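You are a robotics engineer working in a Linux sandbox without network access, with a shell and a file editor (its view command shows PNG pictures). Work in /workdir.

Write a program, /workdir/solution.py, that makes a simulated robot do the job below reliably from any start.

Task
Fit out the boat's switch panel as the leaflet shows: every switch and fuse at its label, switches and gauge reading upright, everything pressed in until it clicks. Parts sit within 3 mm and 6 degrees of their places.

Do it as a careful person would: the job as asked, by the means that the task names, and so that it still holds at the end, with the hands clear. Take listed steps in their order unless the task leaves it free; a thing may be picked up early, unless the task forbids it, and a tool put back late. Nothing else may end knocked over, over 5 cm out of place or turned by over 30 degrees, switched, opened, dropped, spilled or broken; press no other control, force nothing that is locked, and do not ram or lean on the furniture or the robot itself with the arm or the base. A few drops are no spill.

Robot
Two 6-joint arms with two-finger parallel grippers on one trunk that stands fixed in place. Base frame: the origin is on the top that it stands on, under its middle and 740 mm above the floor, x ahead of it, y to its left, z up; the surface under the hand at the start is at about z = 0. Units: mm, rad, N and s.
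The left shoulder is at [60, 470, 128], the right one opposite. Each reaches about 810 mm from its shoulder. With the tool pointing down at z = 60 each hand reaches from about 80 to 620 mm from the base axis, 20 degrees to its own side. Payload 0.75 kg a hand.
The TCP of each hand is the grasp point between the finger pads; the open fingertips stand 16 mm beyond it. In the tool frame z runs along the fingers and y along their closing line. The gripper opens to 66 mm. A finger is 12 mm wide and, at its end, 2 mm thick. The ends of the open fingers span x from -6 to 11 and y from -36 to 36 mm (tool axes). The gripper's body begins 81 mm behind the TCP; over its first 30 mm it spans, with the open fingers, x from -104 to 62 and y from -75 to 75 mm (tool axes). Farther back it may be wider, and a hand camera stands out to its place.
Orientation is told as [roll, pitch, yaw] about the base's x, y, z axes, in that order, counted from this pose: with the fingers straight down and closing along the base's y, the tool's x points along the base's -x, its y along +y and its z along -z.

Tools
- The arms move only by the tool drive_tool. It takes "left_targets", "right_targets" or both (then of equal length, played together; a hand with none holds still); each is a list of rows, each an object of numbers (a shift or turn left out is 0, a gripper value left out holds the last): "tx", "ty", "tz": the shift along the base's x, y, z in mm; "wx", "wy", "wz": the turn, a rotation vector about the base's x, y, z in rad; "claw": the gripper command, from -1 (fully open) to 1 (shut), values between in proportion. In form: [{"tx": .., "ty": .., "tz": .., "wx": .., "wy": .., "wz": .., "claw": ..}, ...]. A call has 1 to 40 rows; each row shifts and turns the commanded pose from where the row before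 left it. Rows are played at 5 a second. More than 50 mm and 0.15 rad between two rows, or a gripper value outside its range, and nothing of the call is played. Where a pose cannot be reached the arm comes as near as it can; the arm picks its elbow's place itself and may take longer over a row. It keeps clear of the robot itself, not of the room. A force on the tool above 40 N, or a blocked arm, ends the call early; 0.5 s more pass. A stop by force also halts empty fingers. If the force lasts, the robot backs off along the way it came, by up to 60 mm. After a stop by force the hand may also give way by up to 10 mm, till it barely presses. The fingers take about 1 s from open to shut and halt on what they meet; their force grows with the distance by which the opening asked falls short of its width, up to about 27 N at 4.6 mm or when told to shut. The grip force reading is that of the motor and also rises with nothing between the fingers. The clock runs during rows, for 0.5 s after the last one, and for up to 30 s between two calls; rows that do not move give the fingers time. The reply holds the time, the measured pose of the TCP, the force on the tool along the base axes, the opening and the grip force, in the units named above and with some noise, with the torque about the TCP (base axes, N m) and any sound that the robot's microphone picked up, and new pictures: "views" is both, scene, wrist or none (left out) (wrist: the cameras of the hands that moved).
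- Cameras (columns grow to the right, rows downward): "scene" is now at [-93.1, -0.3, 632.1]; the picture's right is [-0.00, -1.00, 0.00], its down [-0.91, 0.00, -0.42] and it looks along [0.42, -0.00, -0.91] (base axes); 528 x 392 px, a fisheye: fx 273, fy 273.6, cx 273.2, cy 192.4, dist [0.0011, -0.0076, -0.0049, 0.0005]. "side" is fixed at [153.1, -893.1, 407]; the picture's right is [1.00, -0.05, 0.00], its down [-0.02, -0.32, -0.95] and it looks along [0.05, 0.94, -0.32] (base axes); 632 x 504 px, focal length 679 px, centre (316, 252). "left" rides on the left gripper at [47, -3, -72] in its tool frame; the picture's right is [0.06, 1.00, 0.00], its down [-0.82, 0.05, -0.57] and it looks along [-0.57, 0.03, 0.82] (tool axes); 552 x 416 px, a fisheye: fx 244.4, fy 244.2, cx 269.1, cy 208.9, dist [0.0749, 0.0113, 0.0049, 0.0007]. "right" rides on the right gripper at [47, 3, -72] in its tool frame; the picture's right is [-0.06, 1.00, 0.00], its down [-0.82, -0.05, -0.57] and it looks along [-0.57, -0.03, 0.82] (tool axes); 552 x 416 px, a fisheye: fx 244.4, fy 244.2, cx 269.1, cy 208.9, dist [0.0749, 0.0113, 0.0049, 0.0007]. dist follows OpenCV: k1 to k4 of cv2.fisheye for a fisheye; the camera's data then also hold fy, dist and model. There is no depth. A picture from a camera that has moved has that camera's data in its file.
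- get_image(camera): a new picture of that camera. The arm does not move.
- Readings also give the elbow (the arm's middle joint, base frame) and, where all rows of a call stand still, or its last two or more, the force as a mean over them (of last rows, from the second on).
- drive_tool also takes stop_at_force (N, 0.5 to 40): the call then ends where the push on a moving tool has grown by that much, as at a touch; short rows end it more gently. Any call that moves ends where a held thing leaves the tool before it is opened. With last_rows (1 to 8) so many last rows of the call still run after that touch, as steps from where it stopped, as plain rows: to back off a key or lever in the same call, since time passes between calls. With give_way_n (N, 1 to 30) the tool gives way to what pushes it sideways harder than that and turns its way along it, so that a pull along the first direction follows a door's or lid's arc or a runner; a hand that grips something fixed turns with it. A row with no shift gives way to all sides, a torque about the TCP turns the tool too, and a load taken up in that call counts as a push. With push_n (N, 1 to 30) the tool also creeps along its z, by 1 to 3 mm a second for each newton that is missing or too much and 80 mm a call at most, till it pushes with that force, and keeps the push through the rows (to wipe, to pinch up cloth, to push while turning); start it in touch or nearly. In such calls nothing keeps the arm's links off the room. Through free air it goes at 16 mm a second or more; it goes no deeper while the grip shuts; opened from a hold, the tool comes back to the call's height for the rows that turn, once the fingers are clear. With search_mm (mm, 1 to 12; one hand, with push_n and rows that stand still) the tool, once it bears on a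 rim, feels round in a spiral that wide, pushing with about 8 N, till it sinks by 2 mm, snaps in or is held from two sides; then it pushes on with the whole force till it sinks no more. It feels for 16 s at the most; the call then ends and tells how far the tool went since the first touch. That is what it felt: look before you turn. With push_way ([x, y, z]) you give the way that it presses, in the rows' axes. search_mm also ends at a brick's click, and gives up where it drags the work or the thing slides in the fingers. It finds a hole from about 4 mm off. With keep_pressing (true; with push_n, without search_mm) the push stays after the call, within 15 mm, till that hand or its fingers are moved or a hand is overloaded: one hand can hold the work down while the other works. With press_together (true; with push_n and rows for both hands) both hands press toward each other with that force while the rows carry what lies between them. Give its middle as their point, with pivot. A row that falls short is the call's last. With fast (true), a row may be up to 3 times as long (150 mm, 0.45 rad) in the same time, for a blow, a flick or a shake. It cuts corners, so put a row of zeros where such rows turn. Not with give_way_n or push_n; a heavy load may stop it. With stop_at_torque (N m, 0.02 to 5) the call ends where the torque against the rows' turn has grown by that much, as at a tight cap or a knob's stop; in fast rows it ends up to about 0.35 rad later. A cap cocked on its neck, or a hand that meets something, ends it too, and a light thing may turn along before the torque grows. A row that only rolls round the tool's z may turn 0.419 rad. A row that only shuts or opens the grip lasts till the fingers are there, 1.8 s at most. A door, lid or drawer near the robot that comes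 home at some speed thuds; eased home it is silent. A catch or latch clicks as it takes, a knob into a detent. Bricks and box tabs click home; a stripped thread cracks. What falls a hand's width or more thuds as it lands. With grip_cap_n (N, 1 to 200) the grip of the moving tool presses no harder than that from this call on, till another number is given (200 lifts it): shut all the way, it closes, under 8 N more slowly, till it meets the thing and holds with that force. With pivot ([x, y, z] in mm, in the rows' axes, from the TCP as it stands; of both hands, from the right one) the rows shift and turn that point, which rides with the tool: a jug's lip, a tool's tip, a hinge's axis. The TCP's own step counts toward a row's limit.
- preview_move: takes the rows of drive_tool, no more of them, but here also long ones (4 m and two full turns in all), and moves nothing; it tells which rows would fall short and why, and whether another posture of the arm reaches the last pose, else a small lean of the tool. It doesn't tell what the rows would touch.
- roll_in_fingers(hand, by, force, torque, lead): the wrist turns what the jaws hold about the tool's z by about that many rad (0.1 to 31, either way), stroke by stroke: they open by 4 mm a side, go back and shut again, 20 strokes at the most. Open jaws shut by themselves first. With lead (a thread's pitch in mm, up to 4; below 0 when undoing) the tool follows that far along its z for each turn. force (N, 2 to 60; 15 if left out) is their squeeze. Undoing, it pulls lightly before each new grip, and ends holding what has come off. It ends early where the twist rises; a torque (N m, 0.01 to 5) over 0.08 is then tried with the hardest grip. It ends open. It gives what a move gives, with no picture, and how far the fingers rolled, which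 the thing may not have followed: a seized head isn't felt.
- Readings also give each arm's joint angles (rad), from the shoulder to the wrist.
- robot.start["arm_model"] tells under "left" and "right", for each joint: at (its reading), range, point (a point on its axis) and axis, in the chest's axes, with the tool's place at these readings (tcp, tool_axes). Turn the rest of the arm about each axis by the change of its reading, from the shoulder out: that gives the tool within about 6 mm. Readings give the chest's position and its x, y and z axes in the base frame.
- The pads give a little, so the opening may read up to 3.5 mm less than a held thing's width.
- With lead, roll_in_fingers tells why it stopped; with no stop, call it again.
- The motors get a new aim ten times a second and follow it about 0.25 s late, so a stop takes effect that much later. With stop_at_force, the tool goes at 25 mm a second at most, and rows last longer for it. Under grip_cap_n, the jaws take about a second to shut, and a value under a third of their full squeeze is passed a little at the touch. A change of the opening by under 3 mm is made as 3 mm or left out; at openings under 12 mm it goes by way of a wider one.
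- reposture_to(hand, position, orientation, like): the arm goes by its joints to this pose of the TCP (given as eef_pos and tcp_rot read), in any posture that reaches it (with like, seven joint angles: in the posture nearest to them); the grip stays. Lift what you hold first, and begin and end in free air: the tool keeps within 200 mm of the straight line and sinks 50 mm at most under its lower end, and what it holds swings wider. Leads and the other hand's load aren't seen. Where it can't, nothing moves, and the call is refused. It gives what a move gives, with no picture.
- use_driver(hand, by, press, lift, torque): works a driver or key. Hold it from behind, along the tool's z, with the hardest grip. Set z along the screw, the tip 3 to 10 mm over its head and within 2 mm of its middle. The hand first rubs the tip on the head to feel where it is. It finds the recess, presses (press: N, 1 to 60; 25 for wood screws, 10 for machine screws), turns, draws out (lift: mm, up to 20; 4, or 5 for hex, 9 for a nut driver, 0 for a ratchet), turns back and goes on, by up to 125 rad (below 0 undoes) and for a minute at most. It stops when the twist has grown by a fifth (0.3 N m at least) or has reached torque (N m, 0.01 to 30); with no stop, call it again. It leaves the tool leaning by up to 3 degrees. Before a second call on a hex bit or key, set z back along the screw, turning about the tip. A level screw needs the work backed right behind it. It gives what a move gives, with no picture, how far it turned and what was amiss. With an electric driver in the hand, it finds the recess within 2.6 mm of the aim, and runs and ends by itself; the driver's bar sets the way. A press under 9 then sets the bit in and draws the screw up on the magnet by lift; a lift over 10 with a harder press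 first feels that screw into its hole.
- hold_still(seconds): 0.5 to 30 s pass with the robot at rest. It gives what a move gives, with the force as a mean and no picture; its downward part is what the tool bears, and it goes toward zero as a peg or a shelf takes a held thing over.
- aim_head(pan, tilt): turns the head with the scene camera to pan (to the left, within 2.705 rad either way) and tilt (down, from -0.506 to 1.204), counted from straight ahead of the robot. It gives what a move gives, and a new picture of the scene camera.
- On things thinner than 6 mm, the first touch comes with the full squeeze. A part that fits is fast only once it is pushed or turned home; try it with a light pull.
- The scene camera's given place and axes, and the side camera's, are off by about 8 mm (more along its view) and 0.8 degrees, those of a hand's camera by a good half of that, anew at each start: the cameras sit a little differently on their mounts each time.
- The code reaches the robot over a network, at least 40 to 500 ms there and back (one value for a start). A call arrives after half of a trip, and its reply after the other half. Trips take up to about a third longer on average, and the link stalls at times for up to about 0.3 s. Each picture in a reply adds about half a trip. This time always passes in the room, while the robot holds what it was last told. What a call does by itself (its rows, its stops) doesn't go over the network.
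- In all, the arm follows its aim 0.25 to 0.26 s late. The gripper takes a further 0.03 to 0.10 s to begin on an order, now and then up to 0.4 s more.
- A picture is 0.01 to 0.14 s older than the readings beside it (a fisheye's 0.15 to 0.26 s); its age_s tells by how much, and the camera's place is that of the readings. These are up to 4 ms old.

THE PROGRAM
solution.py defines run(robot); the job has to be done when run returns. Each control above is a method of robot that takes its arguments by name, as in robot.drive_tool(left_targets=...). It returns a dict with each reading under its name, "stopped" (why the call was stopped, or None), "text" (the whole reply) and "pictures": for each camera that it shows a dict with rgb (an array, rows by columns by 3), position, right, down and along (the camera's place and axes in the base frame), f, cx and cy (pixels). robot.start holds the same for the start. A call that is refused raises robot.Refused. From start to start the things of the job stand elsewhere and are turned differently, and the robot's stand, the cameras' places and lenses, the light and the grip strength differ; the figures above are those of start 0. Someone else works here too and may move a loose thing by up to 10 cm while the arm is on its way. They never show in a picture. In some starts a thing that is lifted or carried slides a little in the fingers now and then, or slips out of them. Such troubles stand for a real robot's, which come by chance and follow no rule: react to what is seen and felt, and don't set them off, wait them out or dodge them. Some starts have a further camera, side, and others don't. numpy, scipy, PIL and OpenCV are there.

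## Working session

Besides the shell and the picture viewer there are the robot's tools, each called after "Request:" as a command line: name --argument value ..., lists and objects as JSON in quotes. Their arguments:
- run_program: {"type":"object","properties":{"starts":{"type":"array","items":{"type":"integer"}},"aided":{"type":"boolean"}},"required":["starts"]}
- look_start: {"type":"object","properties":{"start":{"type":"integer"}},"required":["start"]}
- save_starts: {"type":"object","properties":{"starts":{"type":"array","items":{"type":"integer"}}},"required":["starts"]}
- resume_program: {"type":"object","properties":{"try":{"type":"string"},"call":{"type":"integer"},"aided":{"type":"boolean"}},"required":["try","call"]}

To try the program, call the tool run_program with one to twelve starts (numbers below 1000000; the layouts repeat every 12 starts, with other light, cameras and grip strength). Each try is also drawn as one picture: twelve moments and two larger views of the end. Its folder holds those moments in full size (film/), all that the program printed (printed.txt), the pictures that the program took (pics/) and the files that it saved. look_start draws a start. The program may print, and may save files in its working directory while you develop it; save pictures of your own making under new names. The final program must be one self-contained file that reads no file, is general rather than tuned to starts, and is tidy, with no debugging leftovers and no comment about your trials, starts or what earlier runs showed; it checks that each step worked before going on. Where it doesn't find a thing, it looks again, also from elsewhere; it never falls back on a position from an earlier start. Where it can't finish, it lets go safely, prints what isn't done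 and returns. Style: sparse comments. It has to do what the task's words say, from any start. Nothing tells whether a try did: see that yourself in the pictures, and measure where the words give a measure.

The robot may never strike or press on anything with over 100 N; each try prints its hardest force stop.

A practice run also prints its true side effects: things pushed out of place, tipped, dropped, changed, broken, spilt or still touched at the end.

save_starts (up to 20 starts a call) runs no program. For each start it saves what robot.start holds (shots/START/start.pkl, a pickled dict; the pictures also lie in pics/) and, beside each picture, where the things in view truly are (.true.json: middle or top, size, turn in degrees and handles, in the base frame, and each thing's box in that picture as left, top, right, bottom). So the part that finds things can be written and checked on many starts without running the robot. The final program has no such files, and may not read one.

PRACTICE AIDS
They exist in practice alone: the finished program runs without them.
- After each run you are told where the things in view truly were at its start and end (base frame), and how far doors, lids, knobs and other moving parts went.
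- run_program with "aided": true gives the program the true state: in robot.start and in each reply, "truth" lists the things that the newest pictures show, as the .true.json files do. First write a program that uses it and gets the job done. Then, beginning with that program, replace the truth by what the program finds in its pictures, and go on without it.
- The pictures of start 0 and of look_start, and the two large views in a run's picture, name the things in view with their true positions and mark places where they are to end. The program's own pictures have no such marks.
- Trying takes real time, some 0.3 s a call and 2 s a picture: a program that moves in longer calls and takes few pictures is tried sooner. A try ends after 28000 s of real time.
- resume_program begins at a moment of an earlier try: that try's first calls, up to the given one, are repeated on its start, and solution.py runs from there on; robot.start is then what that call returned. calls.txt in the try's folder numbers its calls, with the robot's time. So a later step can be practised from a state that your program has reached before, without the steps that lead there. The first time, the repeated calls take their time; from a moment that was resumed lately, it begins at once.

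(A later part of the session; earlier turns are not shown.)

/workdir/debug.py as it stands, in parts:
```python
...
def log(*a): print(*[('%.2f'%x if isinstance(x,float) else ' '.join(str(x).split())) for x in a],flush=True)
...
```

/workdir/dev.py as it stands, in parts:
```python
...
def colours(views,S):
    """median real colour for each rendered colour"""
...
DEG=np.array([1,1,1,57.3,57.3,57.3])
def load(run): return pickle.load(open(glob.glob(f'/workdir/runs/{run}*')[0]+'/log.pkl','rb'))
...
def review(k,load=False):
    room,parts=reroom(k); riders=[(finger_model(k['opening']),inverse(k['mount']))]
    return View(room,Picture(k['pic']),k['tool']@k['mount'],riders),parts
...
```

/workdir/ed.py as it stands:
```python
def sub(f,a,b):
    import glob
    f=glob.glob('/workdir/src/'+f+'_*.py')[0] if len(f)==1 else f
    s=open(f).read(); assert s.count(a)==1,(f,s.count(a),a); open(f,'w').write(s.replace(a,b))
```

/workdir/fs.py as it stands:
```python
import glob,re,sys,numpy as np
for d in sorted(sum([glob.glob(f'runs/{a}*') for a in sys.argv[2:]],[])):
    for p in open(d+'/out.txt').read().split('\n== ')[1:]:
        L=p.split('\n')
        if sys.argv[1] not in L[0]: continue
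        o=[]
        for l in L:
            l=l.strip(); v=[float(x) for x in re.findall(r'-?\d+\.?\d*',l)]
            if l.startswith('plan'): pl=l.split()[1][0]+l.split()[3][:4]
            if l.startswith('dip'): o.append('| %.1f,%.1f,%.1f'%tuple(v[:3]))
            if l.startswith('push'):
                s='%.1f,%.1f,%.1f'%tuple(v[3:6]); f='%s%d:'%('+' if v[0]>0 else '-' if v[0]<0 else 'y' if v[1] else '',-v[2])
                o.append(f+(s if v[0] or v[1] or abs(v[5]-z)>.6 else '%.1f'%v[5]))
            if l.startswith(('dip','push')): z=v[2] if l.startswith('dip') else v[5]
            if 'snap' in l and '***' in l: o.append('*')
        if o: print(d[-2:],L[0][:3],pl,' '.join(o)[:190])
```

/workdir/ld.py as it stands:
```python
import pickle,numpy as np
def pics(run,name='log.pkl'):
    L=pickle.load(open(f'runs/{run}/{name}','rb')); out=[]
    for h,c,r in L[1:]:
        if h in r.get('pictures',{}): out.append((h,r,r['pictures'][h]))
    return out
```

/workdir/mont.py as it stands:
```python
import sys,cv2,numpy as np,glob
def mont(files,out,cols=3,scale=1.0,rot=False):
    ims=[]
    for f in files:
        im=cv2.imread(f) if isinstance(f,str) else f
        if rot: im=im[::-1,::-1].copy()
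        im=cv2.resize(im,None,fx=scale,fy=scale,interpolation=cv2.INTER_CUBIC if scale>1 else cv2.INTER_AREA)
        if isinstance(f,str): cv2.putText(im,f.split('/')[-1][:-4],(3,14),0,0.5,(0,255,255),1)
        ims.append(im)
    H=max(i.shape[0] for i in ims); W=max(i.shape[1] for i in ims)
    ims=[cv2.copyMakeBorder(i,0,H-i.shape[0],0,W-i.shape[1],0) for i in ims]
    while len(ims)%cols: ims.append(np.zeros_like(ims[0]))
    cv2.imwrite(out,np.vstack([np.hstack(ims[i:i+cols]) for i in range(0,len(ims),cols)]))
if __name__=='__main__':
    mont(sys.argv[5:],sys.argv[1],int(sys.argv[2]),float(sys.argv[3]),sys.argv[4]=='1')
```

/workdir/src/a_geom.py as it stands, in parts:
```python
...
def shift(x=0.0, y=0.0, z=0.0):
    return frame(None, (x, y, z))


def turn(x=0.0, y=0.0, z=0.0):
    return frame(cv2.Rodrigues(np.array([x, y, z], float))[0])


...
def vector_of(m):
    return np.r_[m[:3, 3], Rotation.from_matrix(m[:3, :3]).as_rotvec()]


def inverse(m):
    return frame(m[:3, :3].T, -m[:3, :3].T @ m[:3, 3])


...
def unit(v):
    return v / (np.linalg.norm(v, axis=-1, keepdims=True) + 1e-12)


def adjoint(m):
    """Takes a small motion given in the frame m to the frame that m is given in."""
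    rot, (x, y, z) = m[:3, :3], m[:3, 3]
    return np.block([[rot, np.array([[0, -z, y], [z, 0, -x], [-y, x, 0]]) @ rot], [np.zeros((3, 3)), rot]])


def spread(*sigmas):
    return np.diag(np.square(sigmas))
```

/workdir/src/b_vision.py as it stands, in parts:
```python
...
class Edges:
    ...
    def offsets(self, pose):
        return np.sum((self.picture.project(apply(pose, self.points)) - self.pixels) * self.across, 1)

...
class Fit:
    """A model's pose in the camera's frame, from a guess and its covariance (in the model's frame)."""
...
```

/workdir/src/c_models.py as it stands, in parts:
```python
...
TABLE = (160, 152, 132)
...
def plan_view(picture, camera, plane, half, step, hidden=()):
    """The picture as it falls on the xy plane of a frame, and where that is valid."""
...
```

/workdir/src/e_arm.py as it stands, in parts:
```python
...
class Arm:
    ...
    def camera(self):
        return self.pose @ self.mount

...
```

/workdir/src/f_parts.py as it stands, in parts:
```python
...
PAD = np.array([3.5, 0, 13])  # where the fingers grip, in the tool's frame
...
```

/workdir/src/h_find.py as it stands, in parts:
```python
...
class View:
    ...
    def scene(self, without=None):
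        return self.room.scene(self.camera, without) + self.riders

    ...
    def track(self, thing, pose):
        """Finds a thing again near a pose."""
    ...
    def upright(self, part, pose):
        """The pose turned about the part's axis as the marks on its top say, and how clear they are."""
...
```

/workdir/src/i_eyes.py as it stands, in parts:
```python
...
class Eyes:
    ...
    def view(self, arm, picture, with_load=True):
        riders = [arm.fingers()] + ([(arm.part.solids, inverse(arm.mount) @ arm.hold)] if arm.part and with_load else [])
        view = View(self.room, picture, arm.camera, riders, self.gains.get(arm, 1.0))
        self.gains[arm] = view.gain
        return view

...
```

```bash
cd /workdir && python3 fs.py fuse 026 027 028 | cut -c1-200
```

```text
t0 ora r0.20 | 0.5,0.5,8.8 4:-1.4,-0.1,4.8 6:4.9 8:4.5 6:4.5 10:4.5 14:-1.1,-0.0,2.9 * +14:0.2,0.3,-0.2
t0 pur r0.00 | 0.6,-0.2,7.0 4:-0.6,-0.0,4.5 6:-0.6,-0.1,2.0 * 10:-0.7,-0.1,0.5
t0 red r0.00 | 0.1,-0.3,5.9 4:0.0,-0.1,3.8 6:3.6 10:-0.1,-0.2,2.2 * 14:-0.2,-0.1,-0.3
t0 yel r0.00 | 0.7,-0.0,5.5 4:0.9,-0.2,4.4 6:4.3 10:0.3,0.1,3.3 14:0.4,0.1,2.1 +14:1.2,0.2,0.9 * -14:-0.2,-0.4,-1.7
t0 blu r0.00 | 1.3,-1.7,5.9 4:5.9 6:5.8 8:5.8 | 1.1,-0.2,5.4 4:0.5,0.0,4.3 6:4.1 10:3.5 14:0.3,0.0,2.5 +14:0.6,0.2,2.0 * -14:-0.5,-0.2,-0.3
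13 ora r0.20 | 0.9,-0.1,6.5 4:0.8,-0.1,3.3 6:3.0 10:2.9 * 14:-0.4,-0.2,0.0
13 pur r0.00 | -1.7,-0.1,5.3 4:-1.0,-0.0,2.9 6:2.9 10:2.8 14:2.6 * +14:0.1,0.3,-0.7
13 red r0.00 | 0.5,-0.2,8.4 4:-1.1,0.1,6.8 6:-2.1,0.4,5.4 8:5.4 | -0.2,0.0,6.3 4:-0.8,0.1,4.9 6:-0.7,-0.0,3.2 6:-0.8,0.1,2.5 10:2.3 14:1.8 * +14:0.7,0.2,-1.2
13 yel r0.00 | 0.4,-0.1,7.2 4:-0.4,0.2,3.7 6:-0.3,0.0,3.0 10:2.6 14:2.4 +14:-0.2,0.5,2.1 * -14:-1.9,-0.1,-0.8
13 blu r0.00 | 0.6,-0.2,5.9 4:0.4,-0.0,5.3 6:0.3,-0.1,4.2 6:4.1 10:0.2,-0.2,3.2 14:0.1,-0.1,0.6 * +14:0.2,-0.0,-0.8
14 pur r-0.3 | -0.7,0.2,6.2 4:-0.4,0.2,4.0 6:3.6 * 10:0.3,0.3,1.4
14 red r-0.2 | -0.4,-0.2,6.0 4:0.4,-0.3,4.5 6:0.5,-0.2,2.9 10:2.9 14:2.9 +14:2.8,0.4,1.3 * -14:1.8,-0.5,-2.3
14 yel r0.00 | 0.0,0.3,6.0 4:5.4 6:5.3 8:5.3 | 0.4,0.4,6.9 4:0.7,0.3,5.7 6:5.4 8:5.4 | 1.4,0.3,7.2 4:0.3,0.4,6.0 6:5.9 8:5.8 | -0.4,0.4,6.7 4:-0.0,0.5,4.4 6:4.0 10:3.5 14:3.5 +14:1.3,0.8,2.1 * -14:-0.
14 blu r0.00 | -0.8,-0.5,5.1 4:-0.9,-0.4,3.5 6:3.4 10:3.4 * 14:-0.3,-0.4,0.5
15 ora r0.40 | 1.5,-0.2,5.2 4:0.2,-0.2,3.5 6:3.2 10:-0.4,-0.4,2.1 14:-0.5,-0.1,1.5 * +14:-0.4,-0.2,0.2
15 pur r0.20 | 0.1,0.0,5.8 4:0.2,0.1,4.5 6:4.5 10:4.5 14:4.5 +14:1.0,0.4,1.7 -14:-3.7,0.3,0.4 18:0.2 y18:-3.7,0.5,-0.2 y18:-3.4,-0.1,-1.5 +18:-3.4,0.2,-1.8 -18:-3.7,0.1,-1.8 *
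15 red r0.20 | -1.0,-0.3,0.2 6:0.7,-0.4,-1.4 10:2.1,-0.3,-3.5
15 yel r0.00 | 0.1,-0.5,3.6 6:0.9,-0.5,1.2 10:1.2 * 14:0.7,-0.3,-1.5
15 blu r0.00 | -0.6,0.0,4.1 6:0.1,0.3,2.8 * 10:-0.1,-0.1,-0.2
16 ora r0.20 | -0.3,-0.3,5.6 4:-0.0,-0.3,4.1 6:3.8 10:3.6 * 14:-1.0,-0.5,0.1
16 pur r0.00 | -0.2,-0.1,5.4 4:0.2,0.3,3.6 6:0.1,-0.1,2.9 10:2.8 14:2.8 +14:0.7,0.2,2.0 * -14:-0.3,-0.3,-1.0
16 red r0.00 | 0.5,-0.5,6.0 4:0.6,-0.3,4.7 6:0.4,-0.4,3.4 10:0.7,-0.5,2.5 14:2.5 +14:1.1,-0.2,1.8 * -14:-0.4,-0.8,-1.4
16 yel r0.00 | 0.1,-0.1,5.2 4:4.8 6:-0.4,0.1,3.6 6:3.5 10:3.3 14:2.8 +14:1.0,0.4,1.4 * -14:-0.4,-0.4,-1.1
16 blu r0.00 | 0.4,-0.0,6.6 4:-0.0,-0.1,5.5 6:5.1 8:-0.2,-0.3,3.8 6:3.8 10:3.7 14:3.6 * +14:-0.0,0.1,-0.0
17 ora r0.40 | 0.4,-0.4,6.2 4:-0.2,-0.3,4.2 6:-0.6,-0.3,2.9 10:2.8 14:2.5 * +14:-0.2,-0.4,-0.3
17 pur r0.20 | 0.0,-0.1,5.4 4:-0.3,0.1,3.2 6:3.2 10:-0.3,-0.1,2.6 14:2.5 * +14:-0.2,-0.0,0.0
17 red r0.00 | 0.4,0.8,5.8 4:0.0,0.9,4.1 6:0.0,1.0,3.2 10:3.1 * 14:-0.3,0.9,-0.1
17 yel r0.00 | -0.0,-0.5,5.0 4:-0.1,-0.5,3.1 6:-0.1,-0.7,0.6 * 10:-0.1,-0.6,-0.9
17 blu r0.00 | 0.3,-0.3,4.9 4:0.5,-0.3,2.8 6:2.8 10:2.8 14:2.7 +14:1.1,-0.2,1.8 * -14:-0.5,-0.4,-1.4
18 ora l0.40 | 1.7,0.1,5.1 4:1.1,0.1,2.3 6:2.4 * 10:0.4,-0.1,0.5
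18 pur l0.30 | 0.4,0.2,5.0 4:0.1,-0.0,3.5 6:0.1,0.1,2.1 10:2.1 14:2.1 * +14:0.7,0.0,-0.8
18 red l0.10 | 0.5,0.3,5.4 4:-0.1,0.2,3.0 6:3.0 10:-0.4,0.0,1.9 14:1.9 * +14:1.0,-0.0,-1.5
18 yel l0.00 | -0.4,0.2,3.9 6:-0.5,-0.1,1.5 10:1.4 * 14:-0.2,0.3,-0.8
18 blu l0.00 | -0.1,-0.1,5.0 4:-0.5,-0.0,2.3 6:2.2 10:2.2 14:2.2 * +14:0.8,-0.1,-0.9
19 ora r0.20 | 1.2,-0.1,6.0 4:0.6,-0.2,4.9 6:0.1,0.2,4.2 6:4.1 10:3.6 * 14:-0.8,0.3,0.1
19 pur r0.00 | 0.4,0.2,7.1 4:0.7,0.1,4.5 6:0.4,0.2,3.3 10:0.4,0.3,2.0 * 14:-0.1,0.8,0.1
19 yel r0.00 | 0.8,-0.2,6.9 4:6.8 6:6.8 8:6.8 | 0.3,0.1,5.6 4:0.2,0.5,4.3 6:0.3,0.5,3.0 10:2.9 14:2.8 +14:1.2,0.3,2.2 * -14:-0.5,1.0,-0.9
19 blu r0.00 | 0.3,-0.3,6.5 4:6.1 6:-0.9,0.1,4.0 6:-1.0,0.1,2.9 10:2.5 14:2.4 * +14:0.7,0.1,-0.4
20 ora r0.40 | 0.7,-0.1,6.2 4:-0.1,0.0,4.8 6:-0.6,0.2,3.6 6:3.6 10:3.5 * 14:-1.8,0.1,0.8
20 pur r0.20 | 1.4,-0.3,5.4 4:1.0,0.2,4.0 6:3.7 10:-0.4,0.3,2.1 14:2.1 * +14:1.4,0.2,-1.0
20 red r0.00 | 0.7,-0.1,5.8 4:0.3,0.0,3.7 6:0.2,-0.1,2.9 10:2.8 * 14:0.0,0.1,-0.2
20 yel r0.00 | -0.2,1.2,6.2 4:5.8 6:5.7 8:5.7 | 0.3,-0.5,5.1 4:0.2,-0.4,4.1 6:-0.1,-0.4,2.9 10:-0.1,-0.1,1.9 14:1.9 * +14:0.9,-0.3,-1.2
20 blu r0.00 | -0.1,0.1,5.7 4:0.4,0.1,3.8 6:3.3 10:3.3 * 14:-0.2,0.3,-0.0
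21 ora l0.40 | 1.4,-0.1,5.4 4:5.0 6:4.7 6:4.7 10:4.7 14:4.7 +14:0.1,-0.0,2.3 -14:-2.6,0.2,1.5 18:1.5 y18:-2.8,0.5,1.4 y18:-3.0,-0.3,1.5 * +18:-1.9,-0.2,-1.5
21 pur l0.30 | -1.0,2.1,6.4 4:6.3 6:6.2 8:6.2 | 0.4,0.0,7.1 4:-0.5,0.0,5.1 6:-0.6,-0.2,4.4 6:4.4 10:-1.0,-0.1,3.6 14:3.6 * +14:0.2,-0.2,-0.2
21 red l0.10 | -0.1,-0.1,5.6 4:-0.5,0.1,3.9 6:-0.6,0.0,2.7 * 10:-0.8,0.2,0.2
21 yel l0.00 | 1.1,0.0,5.4 4:0.7,0.0,4.7 6:4.4 10:0.3,-0.0,2.8 14:2.4 +14:0.4,-0.3,2.3 * -14:-0.8,-0.1,-0.9
21 blu l0.00 | -0.3,-0.1,5.3 4:-0.0,0.2,3.0 6:2.9 * 10:-0.8,-0.0,0.2
22 ora r0.20 | 1.1,0.2,3.8 6:0.9,0.2,2.3 10:2.2 14:2.0 * +14:0.6,0.4,-1.3
22 pur r0.00 | 1.0,0.2,5.2 4:1.1,0.4,4.3 6:4.3 10:4.1 14:0.7,0.3,2.5 +14:0.8,0.6,2.5 * -14:-0.7,0.3,-0.8
22 red r0.00 | 0.4,0.0,5.7 4:0.2,0.1,4.0 6:0.3,0.2,2.9 10:2.7 * 14:-0.3,0.2,-0.3
22 yel r0.00 | 0.5,-0.0,4.8 4:0.3,-0.0,2.8 * 6:0.2,-0.1,-0.7
22 blu r0.00 | -0.3,0.0,6.0 4:-0.3,0.1,4.0 6:0.1,0.1,2.7 10:2.6 14:0.0,-0.0,1.9 * +14:1.0,0.3,-0.4
23 ora r0.20 | -0.3,-0.3,7.0 4:0.3,-0.2,6.0 6:5.9 8:-0.5,-0.0,5.3 | 0.0,0.2,7.7 4:-1.4,0.2,5.4 6:5.4 8:5.1 | 1.6,-0.3,6.3 4:0.5,-0.4,3.7 6:0.3,-0.3,2.6 10:2.5 * 14:-0.3,-0.0,-0.2
23 pur r0.00 | 0.1,-0.3,5.1 4:-0.1,0.2,3.7 6:-0.7,0.1,2.1 10:2.1 14:2.0 * +14:1.0,0.3,-1.1
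23 red r0.00 | -0.9,-0.1,5.4 4:-0.6,-0.0,3.9 6:3.5 10:-0.6,0.1,2.5 14:2.2 * +14:1.2,0.1,-0.8
23 yel r0.00 | 0.1,-0.0,4.7 6:0.3,0.0,2.4 * 10:-0.4,0.0,-0.0
23 blu r0.00 | 0.5,-0.2,4.8 4:0.5,0.2,2.9 6:0.5,0.3,2.3 * 10:-0.1,0.1,-0.4
15 ora r0.40 | 0.6,-0.2,5.1 4:-0.0,-0.2,3.2 6:2.7 10:2.7 14:2.7 * +14:0.3,-0.1,-0.4
15 pur r0.20 | 0.6,-0.2,5.2 4:1.0,-0.1,4.6 6:0.3,-0.4,3.5 10:-0.0,-0.1,1.4 * 14:-0.5,0.2,-0.4
15 red r0.00 | 0.5,-0.1,5.0 4:4.4 6:4.4 10:4.4 14:0.4,0.2,2.4 +14:1.5,-0.0,1.0 * -14:0.0,-0.0,-1.4
15 yel r0.00 | 0.1,0.2,4.4 6:0.6,0.3,2.3 10:2.0 14:1.9 +14:1.9,0.5,-0.1 * -14:1.0,0.4,-2.5
15 blu r0.00 | 0.4,-0.2,4.9 4:1.1,-0.1,3.0 6:3.0 10:3.0 14:2.6 +14:1.6,0.0,1.7 * -14:0.2,0.1,-0.3
16 ora r0.20 | 1.0,0.0,7.5 4:-0.3,-0.2,4.7 6:4.3 10:-0.7,-0.2,3.6 14:-1.0,-0.2,2.6 * +14:0.3,-0.2,-0.1
16 pur r0.00 | 0.6,-0.6,5.3 4:0.6,-0.2,2.8 6:2.5 10:2.5 14:2.4 +14:1.3,0.1,1.5 * -14:-0.0,-0.7,-1.6
16 yel r0.00 | 0.8,-0.5,6.5 4:0.5,-0.5,5.0 6:4.9 8:4.8 | 0.5,-0.5,5.5 4:4.9 6:5.0 8:4.9 | 0.7,0.1,5.9 4:0.9,-0.0,5.2 6:5.2 8:0.4,-0.2,3.5 6:3.5 10:3.5 14:3.3 +14:1.0,0.3,1.9 * -14:-0.0,-0.5,-1.2
16 blu r0.00 | -0.1,-0.1,5.6 4:0.1,-0.1,3.8 6:3.8 10:3.7 14:0.2,-0.1,3.0 +14:0.6,-0.0,2.4 * -14:-0.9,-0.4,-0.3
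25 ora r0.20 | -0.1,0.2,5.6 4:-0.4,0.2,4.2 6:4.2 10:3.9 14:3.9 * +14:0.7,0.2,-0.7
25 pur r0.00 | -0.3,-0.2,5.0 4:-0.7,-0.2,2.8 * 6:-0.5,-0.2,0.5
25 red r0.00 | -0.4,0.0,6.9 4:-0.6,0.3,4.4 6:4.4 10:-0.7,0.2,3.2 14:-0.8,0.1,1.9 * +14:0.2,0.2,-0.8
25 yel r0.00 | 1.0,0.1,6.2 4:0.3,0.1,4.7 6:4.6 10:0.2,0.3,2.8 14:2.4 +14:0.3,0.5,2.1 * -14:-1.1,-0.3,-0.7
25 blu r0.00 | 0.7,-0.1,6.1 4:-0.1,-0.1,3.3 6:-0.3,0.1,1.1 * 10:-0.4,-0.1,-0.1
26 pur r-0.3 | -1.9,-0.2,7.4 4:0.0,-0.1,4.9 6:0.4,-0.2,4.0 6:3.9 10:3.8 14:3.8 +14:2.4,0.5,3.3 * -14:1.7,-0.1,-0.1
26 red r-0.2 | -0.1,-0.0,6.0 4:0.3,-0.1,4.5 6:0.2,0.2,3.4 10:3.4 14:3.0 +14:0.5,0.6,3.1 * -14:-0.1,-0.3,-0.5
26 yel r0.00 | 0.2,0.1,6.1 4:5.7 6:5.7 8:5.7 | 0.2,-0.1,6.7 4:6.3 6:6.3 8:6.3 | 1.5,-0.3,7.7 4:7.6 6:7.6 8:7.6 | -0.2,-0.2,6.6 4:6.2 6:5.8 8:0.0,-0.4,5.0 | 0.0,0.3,6.5 4:6.1 6:6.1 8:6.1 | 0.7,-0.3,7.1
26 blu r0.00 | -0.7,0.3,6.4 4:-0.7,0.2,4.3 6:4.2 10:3.7 14:-0.7,0.3,2.7 * +14:0.5,0.5,0.4
```

```bash
cd /workdir && export OMP_NUM_THREADS=1 && python3 - <<'E'
from ed import sub
sub('b','''        shaded = ~tinted & (np.linalg.norm(tints, axis=2).min(1) > 0.35)
''','''        white = (colours[:, 11:13].min((1, 2)) > 90) & (np.ptp(unit(colours[:, 11:13]), axis=1).max(1) < 1e-4)
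        shaded = ~tinted & (np.linalg.norm(tints, axis=2).min(1) > 0.35) | white  # such edges come and go with the light
''')
E
cat > h3.py <<'E'
from dev import *
import time
def held(view,part,mount,hold,broad=False):
    guess, into = inverse(mount) @ hold, adjoint(inverse(hold) @ shift(*PAD))
    def fit(sigmas, reaches, x=0,z=0,y=0):
        start=inverse(mount) @ shift(*PAD) @ shift(x,0,z) @ turn(y=y) @ shift(*-PAD) @ hold
        return Fit(view.picture, part.solids, guess, into @ spread(*sigmas) @ into.T, view.scene(part), view.up, TABLE, reaches, start)
    best = fit((1, 0.3, 0.4, 0.01, 0.02, 0.015), (8, 4, 3)); q0=best.quality
    starts=[(0,0,0),(0,3,0),(0,-3,0),(0,0,.2),(0,0,-.2)]
    if best.quality<0.5 or broad: starts+=list(itertools.product((0,5,-5),(0,5),(0,.25,-.25,.5,-.5)))[1:]
    slid=max((fit((3, 0.3, 3, 0.01, 0.2, 0.015), (12, 6, 3), *s) for s in starts), key=lambda each: each.support)
    apart = np.sqrt(np.mean(np.square(slid.edges.offsets(guess) - slid.edges.offsets(slid.pose)))) if slid.support else 0
    r=slid.support/(best.support+1e-6)
    take= apart > 2.5 and slid.support > 1.3 * best.support + 2
    return mount@(slid if take else best).pose,q0,slid.quality,r,apart,take
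if __name__=='__main__':
  for run in sys.argv[2:]:
    for i,k in enumerate([k for k in load(run) if k['tag']=='held' and k['part'].startswith(tuple(sys.argv[1].split(',')))]):
        v,parts=review(k); p=parts[k['part']]; t=time.time()
        H,q0,q1,r,ap,take=held(v,p,k['mount'],k['hold'],True)
        print(run,k['part'],i,'%.2f %.2f r %.2f ap %.1f'%(q0,q1,r,ap),take,(vector_of(inverse(k['hold'])@H)*DEG).round(1),'%.1fs'%(time.time()-t),flush=True)
E
(python3 h3.py white 027_start14 027_start20 027_start22 027_start23 026_start13 > v/h3a.txt &  python3 h3.py "white,blue s" 027_start16 027_start21 027_start19 > v/h3b.txt; wait); cat v/h3a.txt v/h3b.txt
```

```text
027_start14 white switch 0 0.69 0.72 r 1.05 ap 0.6 False [-0.1  0.  -0.  -0.   1.   0.2] 1.5s
027_start14 white switch 1 0.90 0.95 r 1.03 ap 3.9 False [ 0.  -0.  -0.2 -0.   0.2  0.1] 2.5s
027_start20 white switch 0 0.76 0.73 r 0.96 ap 0.6 False [ 0.   0.  -0.2  0.   0.5  0.1] 1.7s
027_start20 white switch 1 0.81 0.84 r 1.29 ap 0.4 False [ 0.7  0.1  0.1  0.1 -1.4  0. ] 2.2s
027_start20 white switch 2 0.59 0.72 r 1.22 ap 0.9 False [-0.1  0.1 -0.1 -0.1  0.4  0.1] 2.5s
027_start20 white switch 3 0.54 0.58 r 1.07 ap 0.1 False [-0.   0.  -0.  -0.1  0.1  0. ] 1.5s
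027_start20 white switch 4 0.78 0.80 r 1.25 ap 0.3 False [ 0.4  0.  -0.1  0.  -0.7  0. ] 2.4s
027_start20 white switch 5 0.87 0.85 r 0.99 ap 0.3 False [ 0.5 -0.  -0.3  0.1 -0.9 -0. ] 2.2s
027_start20 white switch 6 0.88 0.86 r 1.01 ap 0.2 False [ 0.3  0.  -0.1  0.1 -0.6 -0. ] 2.2s
027_start20 white switch 7 0.83 0.86 r 1.30 ap 0.1 False [ 0.2  0.  -0.1  0.  -0.3  0. ] 2.3s
027_start20 white switch 8 0.82 0.84 r 1.32 ap 0.1 False [-0.1  0.  -0.   0.1  0.2 -0. ] 2.3s
027_start20 white switch 9 0.85 0.83 r 1.02 ap 0.1 False [ 0.1  0.  -0.   0.1 -0.2  0. ] 2.2s
027_start20 white switch 10 0.82 0.87 r 1.31 ap 0.0 False [-0.1  0.   0.1  0.   0.2 -0. ] 2.3s
027_start20 white switch 11 0.82 0.86 r 1.26 ap 0.0 False [ 0.2  0.  -0.1  0.1 -0.4  0. ] 2.3s
027_start20 white switch 12 0.83 0.84 r 1.26 ap 0.1 False [ 0.1  0.  -0.   0.  -0.2  0. ] 2.2s
027_start20 white switch 13 0.61 0.61 r 1.00 ap 0.1 False [-0.   0.  -0.   0.   0.1 -0. ] 1.3s
027_start20 white switch 14 0.82 0.79 r 1.12 ap 1.3 False [ 0.1 -0.1 -0.   0.1 -0.2  0. ] 2.3s
027_start20 white switch 15 0.84 0.85 r 1.00 ap 0.2 False [ 0.4 -0.1 -0.2 -0.  -0.7  0. ] 2.3s
027_start20 white switch 16 0.86 0.86 r 0.97 ap 0.3 False [ 0.5 -0.1 -0.3  0.  -0.8 -0. ] 2.2s
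027_start20 white switch 17 0.65 0.76 r 1.21 ap 0.4 False [ 0.   0.  -0.   0.   0.  -0.1] 2.3s
027_start20 white switch 18 0.64 0.64 r 1.01 ap 0.1 False [-0.   0.  -0.  -0.   0.1 -0.1] 1.5s
027_start20 white switch 19 0.82 0.82 r 1.05 ap 0.2 False [ 0.4  0.1 -0.   0.1 -0.7 -0. ] 2.3s
027_start20 white switch 20 0.84 0.85 r 0.99 ap 0.4 False [ 0.4 -0.2 -0.4 -0.1 -0.7 -0. ] 2.3s
027_start20 white switch 21 0.85 0.80 r 0.81 ap 1.5 False [ 0.5  0.1 -0.5  0.1 -0.9 -0. ] 2.2s
027_start20 white switch 22 0.68 0.75 r 1.10 ap 0.6 False [ 0.1  0.  -0.1  0.1  0.2  0.1] 2.4s
027_start20 white switch 23 0.64 0.63 r 1.03 ap 0.1 False [-0.  -0.  -0.1 -0.1  0.1 -0. ] 1.4s
027_start20 white switch 24 0.64 0.85 r 1.24 ap 1.7 False [ 0.   0.  -0.1  0.   0.1  0. ] 2.5s
027_start20 white switch 25 0.67 0.74 r 1.21 ap 1.4 False [ 0.   0.  -0.1  0.1  0.1 -0. ] 2.3s
027_start20 white switch 26 0.75 0.82 r 1.07 ap 1.6 False [-0.   0.1 -0.1  0.1  0.4  0.1] 2.4s
027_start22 white switch 0 0.82 0.85 r 1.06 ap 0.5 False [ 0.  -0.  -0.2  0.2  0.5  0.1] 1.4s
027_start22 white switch 1 0.93 0.93 r 1.28 ap 0.2 False [ 0.  -0.1 -0.1 -0.1 -0.  -0. ] 2.0s
027_start22 white switch 2 0.95 0.96 r 1.33 ap 0.2 False [ 0.2 -0.  -0.3 -0.  -0.5 -0. ] 2.1s
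027_start22 white switch 3 0.90 0.89 r 0.98 ap 0.4 False [-0.4 -0.  -0.5 -0.1  0.8 -0. ] 2.2s
027_start23 white switch 0 0.78 0.78 r 0.99 ap 0.2 False [-0.  -0.  -0.1 -0.1  0.3  0.1] 1.5s
027_start23 white switch 1 0.68 0.85 r 1.29 ap 4.8 False [ 0.  -0.  -0.  -0.   0.1  0. ] 2.3s
026_start13 white switch 0 0.73 0.74 r 1.02 ap 0.1 False [-0.1 -0.   0.1  0.   0.1  0. ] 1.4s
026_start13 white switch 1 0.73 0.85 r 1.24 ap 4.7 False [ 0.1 -0.  -0.4 -0.   0.6  0.2] 2.4s
027_start16 white switch 0 0.77 0.78 r 1.00 ap 0.7 False [-0.1 -0.  -0.1 -0.   1.   0.1] 1.4s
027_start16 white switch 1 0.84 0.88 r 1.32 ap 0.3 False [-0.6 -0.  -0.1 -0.1  1.2  0. ] 2.3s
027_start16 white switch 2 0.62 0.60 r 0.99 ap 0.8 False [-0.  -0.  -0.2  0.   1.1  0.2] 1.5s
027_start16 white switch 3 0.61 0.83 r 1.24 ap 1.9 False [ 0.1  0.  -0.2  0.1  0.1  0.1] 2.5s
027_start16 blue switch 4 0.24 0.38 r 1.63 ap 11.9 True [ 0.  12.9  6.5 18.   0.1 -0.6] 1.5s
027_start16 blue switch 5 0.27 0.45 r 1.67 ap 11.0 True [-0.3 13.1  5.9 18.4  0.3  0. ] 2.4s
027_start16 blue switch 6 0.82 0.83 r 1.05 ap 0.4 False [-0.   0.4 -0.2  0.5  0.1 -0. ] 2.1s
027_start16 blue switch 7 0.87 0.86 r 1.01 ap 0.3 False [-0.1  0.  -0.4  0.1 -0.3 -0.1] 1.6s
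027_start16 blue switch 8 0.49 0.66 r 1.85 ap 5.1 True [-11.9   0.1   5.2  -0.   27.8  -0.1] 2.4s
027_start16 blue switch 9 0.63 0.72 r 1.17 ap 3.8 False [-0.2  0.1  0.   0.   0.4 -0. ] 2.6s
027_start16 blue switch 10 0.60 0.72 r 1.21 ap 4.4 False [-0.1  0.1  0.1  0.1  0.4 -0. ] 2.5s
027_start16 blue switch 11 0.56 0.67 r 1.23 ap 4.9 False [-0.   0.   0.1  0.   0.2 -0.1] 2.3s
027_start16 blue switch 12 0.56 0.66 r 1.22 ap 5.5 False [-0.  -0.   0.   0.   0.1 -0.1] 2.5s
027_start16 blue switch 13 0.53 0.65 r 1.30 ap 5.6 False [-0.  -0.  -0.1  0.  -0.1 -0.1] 2.6s
027_start16 blue switch 14 0.58 0.61 r 1.09 ap 5.5 False [ 0.2  0.1 -0.1  0.1 -0.6  0.1] 2.5s
027_start16 blue switch 15 0.62 0.70 r 1.37 ap 6.1 True [-9.3 -0.1  3.  -0.1 22.4 -0.1] 2.4s
027_start16 blue switch 16 0.61 0.80 r 1.37 ap 2.7 True [-10.1   0.    3.6  -0.1  24.8  -0.3] 2.5s
027_start16 blue switch 17 0.88 0.87 r 1.08 ap 0.4 False [-0.1 -0.  -0.3 -0.1 -0.2 -0. ] 1.6s
027_start16 blue switch 18 0.62 0.80 r 1.50 ap 2.7 True [-8.7  0.1  0.6  0.1 17.5 -0.6] 2.3s
027_start21 white switch 0 0.71 0.70 r 1.00 ap 0.2 False [-0.   0.  -0.1  0.1  0.4 -0. ] 1.4s
027_start21 white switch 1 0.80 0.84 r 1.25 ap 4.8 False [ 0.1 -0.  -0.3  0.1  0.5 -0.1] 2.5s
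027_start21 blue switch 2 0.83 0.83 r 1.01 ap 0.2 False [ 0.1  0.  -0.2  0.   0.1  0. ] 1.5s
027_start21 blue switch 3 0.72 0.72 r 1.00 ap 0.2 False [ 0.1 -0.  -0.2 -0.   0.2 -0. ] 2.4s
027_start19 white switch 0 0.70 0.70 r 1.01 ap 0.1 False [-0.   0.   0.  -0.   0.1  0. ] 1.6s
027_start19 white switch 1 0.63 0.74 r 1.14 ap 1.9 False [-0.1 -0.  -0.3  0.1  0.8  0.1] 2.6s
027_start19 blue switch 2 0.75 0.74 r 0.98 ap 0.6 False [-0.1 -0.  -0.4  0.3 -0.4 -0. ] 1.7s
027_start19 blue switch 3 0.60 0.69 r 1.04 ap 3.2 False [ 0.  -0.  -0.3 -0.  -0.4  0. ] 2.6s
```

```bash
cd /workdir && export OMP_NUM_THREADS=1 && cat > h4.py <<'E'
from dev import *
import time
def face(view,part,pose):
    grey = np.log(plan_view(view.picture, view.camera, pose @ shift(z=part.size[2]), (8, part.size[1] / 2 - 6), 0.5)[0].clip(0).mean(2) + 30)
    return unit((cv2.GaussianBlur(grey, (0,0), 1.2) - cv2.GaussianBlur(grey, (0,0), 6)).ravel())
for run in sys.argv[2:]:
    F={}
    for k in load(run):
        if not (k['part'] or '').startswith(tuple(sys.argv[1].split(','))) or k['poses'][k['part']] is None or k['tag'] not in ('pre','held'): continue
        view,parts=review(k); part=parts[k['part']]
        if k['tag']=='pre':
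            s,pose=view.track(part,part.pose); c,t=view.upright(part,pose); F[part.name]=face(view,part,t if c>.3 else pose); first=None; continue
        mount=k['mount']; hold=k['hold'] if first is None else first; first=hold
        guess, into = inverse(mount) @ hold, adjoint(inverse(hold) @ shift(*PAD))
        def fit(sigmas, reaches, x=0,z=0,y=0):
            start=inverse(mount) @ shift(*PAD) @ shift(x,0,z) @ turn(y=y) @ shift(*-PAD) @ hold
            return Fit(view.picture, part.solids, guess, into @ spread(*sigmas) @ into.T, view.scene(part), view.up, TABLE, reaches, start)
        def like(f): return face(view,part,view.camera@f.pose)@F[part.name]
        best = fit((1, 0.3, 0.4, 0.01, 0.02, 0.015), (8, 4, 3))
        fs=[fit((3, 0.3, 3, 0.01, 0.2, 0.015), (12, 6, 3), *s) for s in itertools.product((0,5,-5),(0,5),(0,.25,-.25,.5,-.5))]
        a=max(fs,key=lambda f:f.support); b=max(fs,key=lambda f:f.quality+like(f))
        def s(f): return 'q %.2f sup %.2f like %.2f %s'%(f.quality,f.support/best.support,like(f),(vector_of(inverse(best.pose)@f.pose)*DEG).round(0))
        print(run[-2:],part.name[:6],'%.2f %.2f'%(best.quality,like(best)),'|',s(a),'|',s(b),flush=True)
E
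(python3 h4.py white,gauge 027_start14 027_start22 027_start23 026_start13 028_start25 > v/h3a.txt &  python3 h4.py "white,blue s,yellow s" 027_start16 027_start21 027_start19 > v/h3b.txt; wait); cat v/h3a.txt v/h3b.txt
```

```text
14 white  0.69 0.92 | q 0.72 sup 1.05 like 0.93 [-0.  0.  0.  0.  0. -0.] | q 0.72 sup 1.05 like 0.93 [-0.  0.  0.  0.  0. -0.]
14 white  0.41 0.56 | q 0.96 sup 2.52 like 0.68 [  8.   0.  -4.   0. -14.   0.] | q 0.90 sup 2.22 like 0.88 [ 2. -0. -5. -0. -0.  0.]
14 gauge 0.93 0.99 | q 0.93 sup 1.03 like 0.99 [ 0. -0.  0. -0. -0. -0.] | q 0.93 sup 1.00 like 0.99 [ 0.  0.  0.  0. -0.  0.]
14 gauge 0.91 0.99 | q 0.88 sup 1.04 like 0.99 [ 1.  0.  1.  0. -2. -0.] | q 0.93 sup 1.02 like 0.99 [ 0.  0.  0.  0. -0. -0.]
22 white  0.82 0.96 | q 0.85 sup 1.06 like 0.91 [ 0.  0. -0.  0.  0.  0.] | q 0.85 sup 1.06 like 0.91 [ 0.  0. -0.  0.  0.  0.]
22 white  0.32 0.67 | q 0.93 sup 2.44 like 0.59 [  9.  -0.  -3.  -0. -18.  -0.] | q 0.81 sup 2.11 like 0.89 [-1.  0. -4.  0.  4.  0.]
22 white  0.33 0.69 | q 0.94 sup 2.69 like 0.54 [ 11.  -0.  -4.  -0. -20.   0.] | q 0.93 sup 2.47 like 0.97 [-2.  0. -4.  0.  5.  0.]
22 white  0.30 0.69 | q 0.89 sup 2.74 like 0.40 [ 11.   0.  -5.   0. -20.   0.] | q 0.91 sup 2.48 like 0.97 [-4.  0. -4.  0.  9.  0.]
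22 gauge 1.00 0.99 | q 1.00 sup 1.01 like 0.99 [ 0. -0.  0.  0. -0. -0.] | q 1.00 sup 1.00 like 0.99 [ 0. -0.  0. -0. -0. -0.]
22 gauge 0.89 0.99 | q 0.85 sup 1.04 like 0.99 [ 2. -1.  1. -1. -2.  0.] | q 0.91 sup 1.00 like 0.99 [ 0. -0.  0. -0. -0.  0.]
23 white  0.78 0.89 | q 0.78 sup 0.99 like 0.88 [ 0.  0. -0. -0.  0. -0.] | q 0.78 sup 0.99 like 0.88 [ 0.  0. -0. -0.  0. -0.]
23 white  0.75 0.93 | q 0.83 sup 1.08 like 0.53 [  9.  -0.   2.  -0. -19.  -0.] | q 0.75 sup 1.00 like 0.91 [ 0.  0. -1.  0.  1. -0.]
23 gauge 0.92 0.99 | q 0.91 sup 1.01 like 0.99 [ 0. -0.  0. -0. -0.  0.] | q 0.92 sup 0.99 like 0.99 [-0. -0. -0. -0.  0. -0.]
23 gauge 0.90 0.99 | q 0.87 sup 1.06 like 0.97 [ 4. -1.  2. -2. -5.  0.] | q 0.91 sup 1.00 like 0.99 [ 0. -0.  0. -0.  0. -0.]
13 white  0.73 0.96 | q 0.74 sup 1.02 like 0.96 [-0.  0.  0.  0. -0.  0.] | q 0.74 sup 1.02 like 0.96 [-0.  0.  0.  0. -0.  0.]
13 white  0.75 0.91 | q 0.84 sup 1.13 like 0.56 [  8.  -0.   1.  -0. -16.  -0.] | q 0.77 sup 1.03 like 0.85 [ 0. -0. -0. -0.  0.  0.]
13 gauge 0.99 0.99 | q 0.99 sup 1.02 like 0.99 [ 0. -0.  0. -0. -0.  0.] | q 0.99 sup 1.00 like 0.99 [ 0. -0.  0.  0.  0.  0.]
13 gauge 0.90 0.99 | q 0.85 sup 1.02 like 0.99 [ 2. -0.  1. -1. -3. -0.] | q 0.92 sup 1.01 like 0.99 [ 0. -0.  0. -0. -0. -0.]
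25 white  0.72 0.93 | q 0.73 sup 1.02 like 0.92 [ 0.  0. -0.  0.  0.  0.] | q 0.73 sup 1.02 like 0.92 [ 0.  0. -0.  0.  0.  0.]
25 white  0.69 0.87 | q 0.83 sup 1.20 like 0.66 [  6.   0.   1.   0. -13.   0.] | q 0.83 sup 1.20 like 0.66 [  6.   0.   1.   0. -13.   0.]
25 gauge 0.99 0.99 | q 0.97 sup 1.01 like 0.99 [ 0. -0.  0.  0. -0.  0.] | q 0.99 sup 1.00 like 0.99 [ 0. -0.  0. -0. -0. -0.]
25 gauge 0.91 0.99 | q 0.88 sup 1.01 like 0.99 [ 1. -0.  1. -0. -2. -0.] | q 0.93 sup 0.99 like 0.99 [-1.  0. -0.  0.  1.  0.]
16 white  0.77 0.89 | q 0.78 sup 1.00 like 0.87 [ 0.  0. -0.  0.  0. -0.] | q 0.78 sup 1.00 like 0.87 [ 0.  0. -0.  0.  0. -0.]
16 white  0.67 0.96 | q 0.88 sup 1.33 like 0.39 [ 13.  -0.   2.  -0. -26.  -0.] | q 0.78 sup 1.12 like 0.80 [-3. -0.  0. -0.  6. -0.]
16 white  0.62 0.96 | q 0.60 sup 0.99 like 0.95 [ 0.  0. -0. -0.  0.  0.] | q 0.71 sup 0.94 like 0.95 [ 0.  0. -0.  0.  0.  0.]
16 white  0.60 0.94 | q 0.83 sup 1.25 like 0.51 [  9.  -0.   1.   0. -18.   0.] | q 0.75 sup 1.09 like 0.72 [ 0. -0. -2. -0.  2.  0.]
16 blue s 0.24 0.16 | q 0.38 sup 1.63 like -0.02 [-0. 13.  6. 18.  0.  1.] | q 0.23 sup 0.98 like 0.30 [ 0. -0. -0. -2. -0.  0.]
16 blue s 0.25 0.19 | q 0.51 sup 2.23 like 0.18 [-0. 13.  6. 19.  0.  0.] | q 0.51 sup 2.23 like 0.18 [-0. 13.  6. 19.  0.  0.]
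16 blue s 0.82 0.91 | q 0.83 sup 1.05 like 0.91 [ 0.  1. -0.  1. -0.  0.] | q 0.84 sup 0.95 like 0.91 [ 0.  0. -0.  0.  0.  0.]
16 blue s 0.87 0.96 | q 0.86 sup 1.01 like 0.97 [-0.  0. -0. -0. -0. -0.] | q 0.88 sup 0.93 like 0.96 [-0.  0. -0.  0. -0. -0.]
16 blue s 0.26 0.80 | q 0.68 sup 2.79 like 0.70 [-8.  0. -0.  0. 17. -0.] | q 0.49 sup 1.76 like 0.95 [-1.  0. -3.  0.  0. -0.]
16 blue s 0.19 0.73 | q 0.79 sup 4.25 like 0.67 [-9.  0. -2.  0. 17. -0.] | q 0.71 sup 3.39 like 0.92 [-2.  0. -4.  0.  3. -0.]
16 blue s 0.43 0.85 | q 0.66 sup 1.71 like 0.65 [-14.  -0.   1.   0.  26.  -0.] | q 0.73 sup 1.69 like 0.95 [-5. -0. -3.  0.  5. -0.]
16 blue s 0.36 0.88 | q 0.68 sup 1.72 like 0.95 [-6.  0. -3.  0.  7. -0.] | q 0.69 sup 1.72 like 0.95 [-6.  0. -3.  0.  7. -0.]
16 blue s 0.39 0.84 | q 0.67 sup 1.53 like 0.95 [-6. -0. -2.  0. 10. -0.] | q 0.67 sup 1.53 like 0.95 [-6. -0. -2.  0. 10. -0.]
16 blue s 0.36 0.85 | q 0.67 sup 1.66 like 0.95 [-6.  1. -2.  0. 10. -0.] | q 0.67 sup 1.63 like 0.95 [-6.  1. -2.  0. 10. -0.]
16 blue s 0.36 0.86 | q 0.62 sup 1.57 like 0.95 [-6.  0. -2.  0. 10. -0.] | q 0.62 sup 1.54 like 0.95 [-6.  0. -2.  0. 10.  0.]
16 blue s 0.42 0.84 | q 0.68 sup 1.60 like 0.93 [-7.  0. -1.  0. 13. -0.] | q 0.75 sup 1.58 like 0.92 [-8.  0. -1.  0. 13. -0.]
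16 blue s 0.38 0.82 | q 0.76 sup 1.70 like 0.94 [-8.  0. -1.  0. 14.  0.] | q 0.80 sup 1.64 like 0.94 [-8.  0. -1.  0. 13. -0.]
16 blue s 0.88 0.97 | q 0.87 sup 1.08 like 0.97 [-0.  0. -0.  0. -0. -0.] | q 0.88 sup 0.97 like 0.97 [-0.  0. -0. -0. -0.  0.]
16 blue s 0.62 0.97 | q 0.75 sup 1.04 like 0.67 [-6.  0.  1.  0. 13. -1.] | q 0.65 sup 0.94 like 0.96 [-0.  0. -2. -0. -1. -0.]
16 yellow 0.70 0.91 | q 0.75 sup 1.05 like 0.74 [-0. -0.  0. -0.  2. -0.] | q 0.71 sup 1.02 like 0.91 [-0. -0.  0. -0.  0. -0.]
16 yellow 0.44 0.36 | q 0.69 sup 1.53 like 0.69 [ 1. -0. -2. -0.  1.  0.] | q 0.65 sup 1.43 like 0.76 [-0. -0. -3. -0.  5.  0.]
21 white  0.71 0.88 | q 0.70 sup 1.00 like 0.89 [ 0. -0. -0.  0.  0.  0.] | q 0.76 sup 0.97 like 0.89 [ 0. -0. -0.  0.  0.  0.]
21 white  0.75 0.93 | q 0.81 sup 1.10 like 0.57 [  8.   0.   1.  -0. -18.  -0.] | q 0.83 sup 1.01 like 0.91 [ 0. -0. -1. -0.  1. -0.]
21 blue s 0.83 0.95 | q 0.83 sup 1.01 like 0.94 [ 0. -0. -0.  0.  0.  0.] | q 0.85 sup 0.96 like 0.95 [ 0. -0. -0.  0.  0.  0.]
21 blue s 0.73 0.85 | q 0.72 sup 0.97 like 0.84 [ 0. -0. -1. -0.  0. -0.] | q 0.73 sup 0.97 like 0.84 [ 0. -0. -0. -0.  0. -0.]
21 yellow 0.68 0.95 | q 0.71 sup 1.04 like 0.95 [-0.  0.  0. -0. -0. -0.] | q 0.71 sup 1.04 like 0.95 [-0.  0.  0. -0. -0. -0.]
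21 yellow 0.68 0.91 | q 0.67 sup 1.02 like 0.91 [ 0. -0. -0. -0.  0. -0.] | q 0.68 sup 0.98 like 0.91 [ 0. -0. -0.  0.  0. -0.]
19 white  0.70 0.92 | q 0.70 sup 1.01 like 0.92 [-0.  0.  0. -0. -0.  0.] | q 0.77 sup 0.93 like 0.91 [ 0. -0. -0.  0.  0. -0.]
19 white  0.65 0.89 | q 0.76 sup 1.10 like 0.50 [ 12.   0.   3.  -0. -25.   0.] | q 0.72 sup 0.96 like 0.87 [ 0. -0. -0. -0.  0. -0.]
19 blue s 0.75 0.95 | q 0.74 sup 0.98 like 0.95 [-0.  0. -1. -0. -0. -0.] | q 0.74 sup 0.97 like 0.95 [-0.  0. -1. -0. -0. -0.]
19 blue s 0.58 0.91 | q 0.68 sup 1.06 like 0.65 [-10.   0.   2.   0.  20.  -0.] | q 0.58 sup 0.95 like 0.92 [-0.  0. -1.  0. -1. -0.]
19 yellow 0.97 0.94 | q 0.99 sup 1.10 like 0.95 [ 1.  0. -0. -0. -1.  0.] | q 0.99 sup 1.10 like 0.95 [ 1.  0. -0. -0. -1.  0.]
19 yellow 0.87 0.91 | q 0.92 sup 1.34 like 0.90 [ 1. -0.  0.  0. -2. -0.] | q 0.92 sup 1.34 like 0.90 [ 1. -0.  0.  0. -2. -0.]
19 yellow 0.56 0.81 | q 0.68 sup 1.22 like 0.52 [ 12.   0.   2.  -0. -24.   0.] | q 0.66 sup 1.15 like 0.88 [ 1. -1. -2. -0.  0.  0.]
19 yellow 0.66 0.85 | q 0.71 sup 1.08 like 0.87 [ 1. -1. -2. -0.  0.  0.] | q 0.72 sup 1.05 like 0.87 [ 0. -1. -2. -0.  0.  0.]
```

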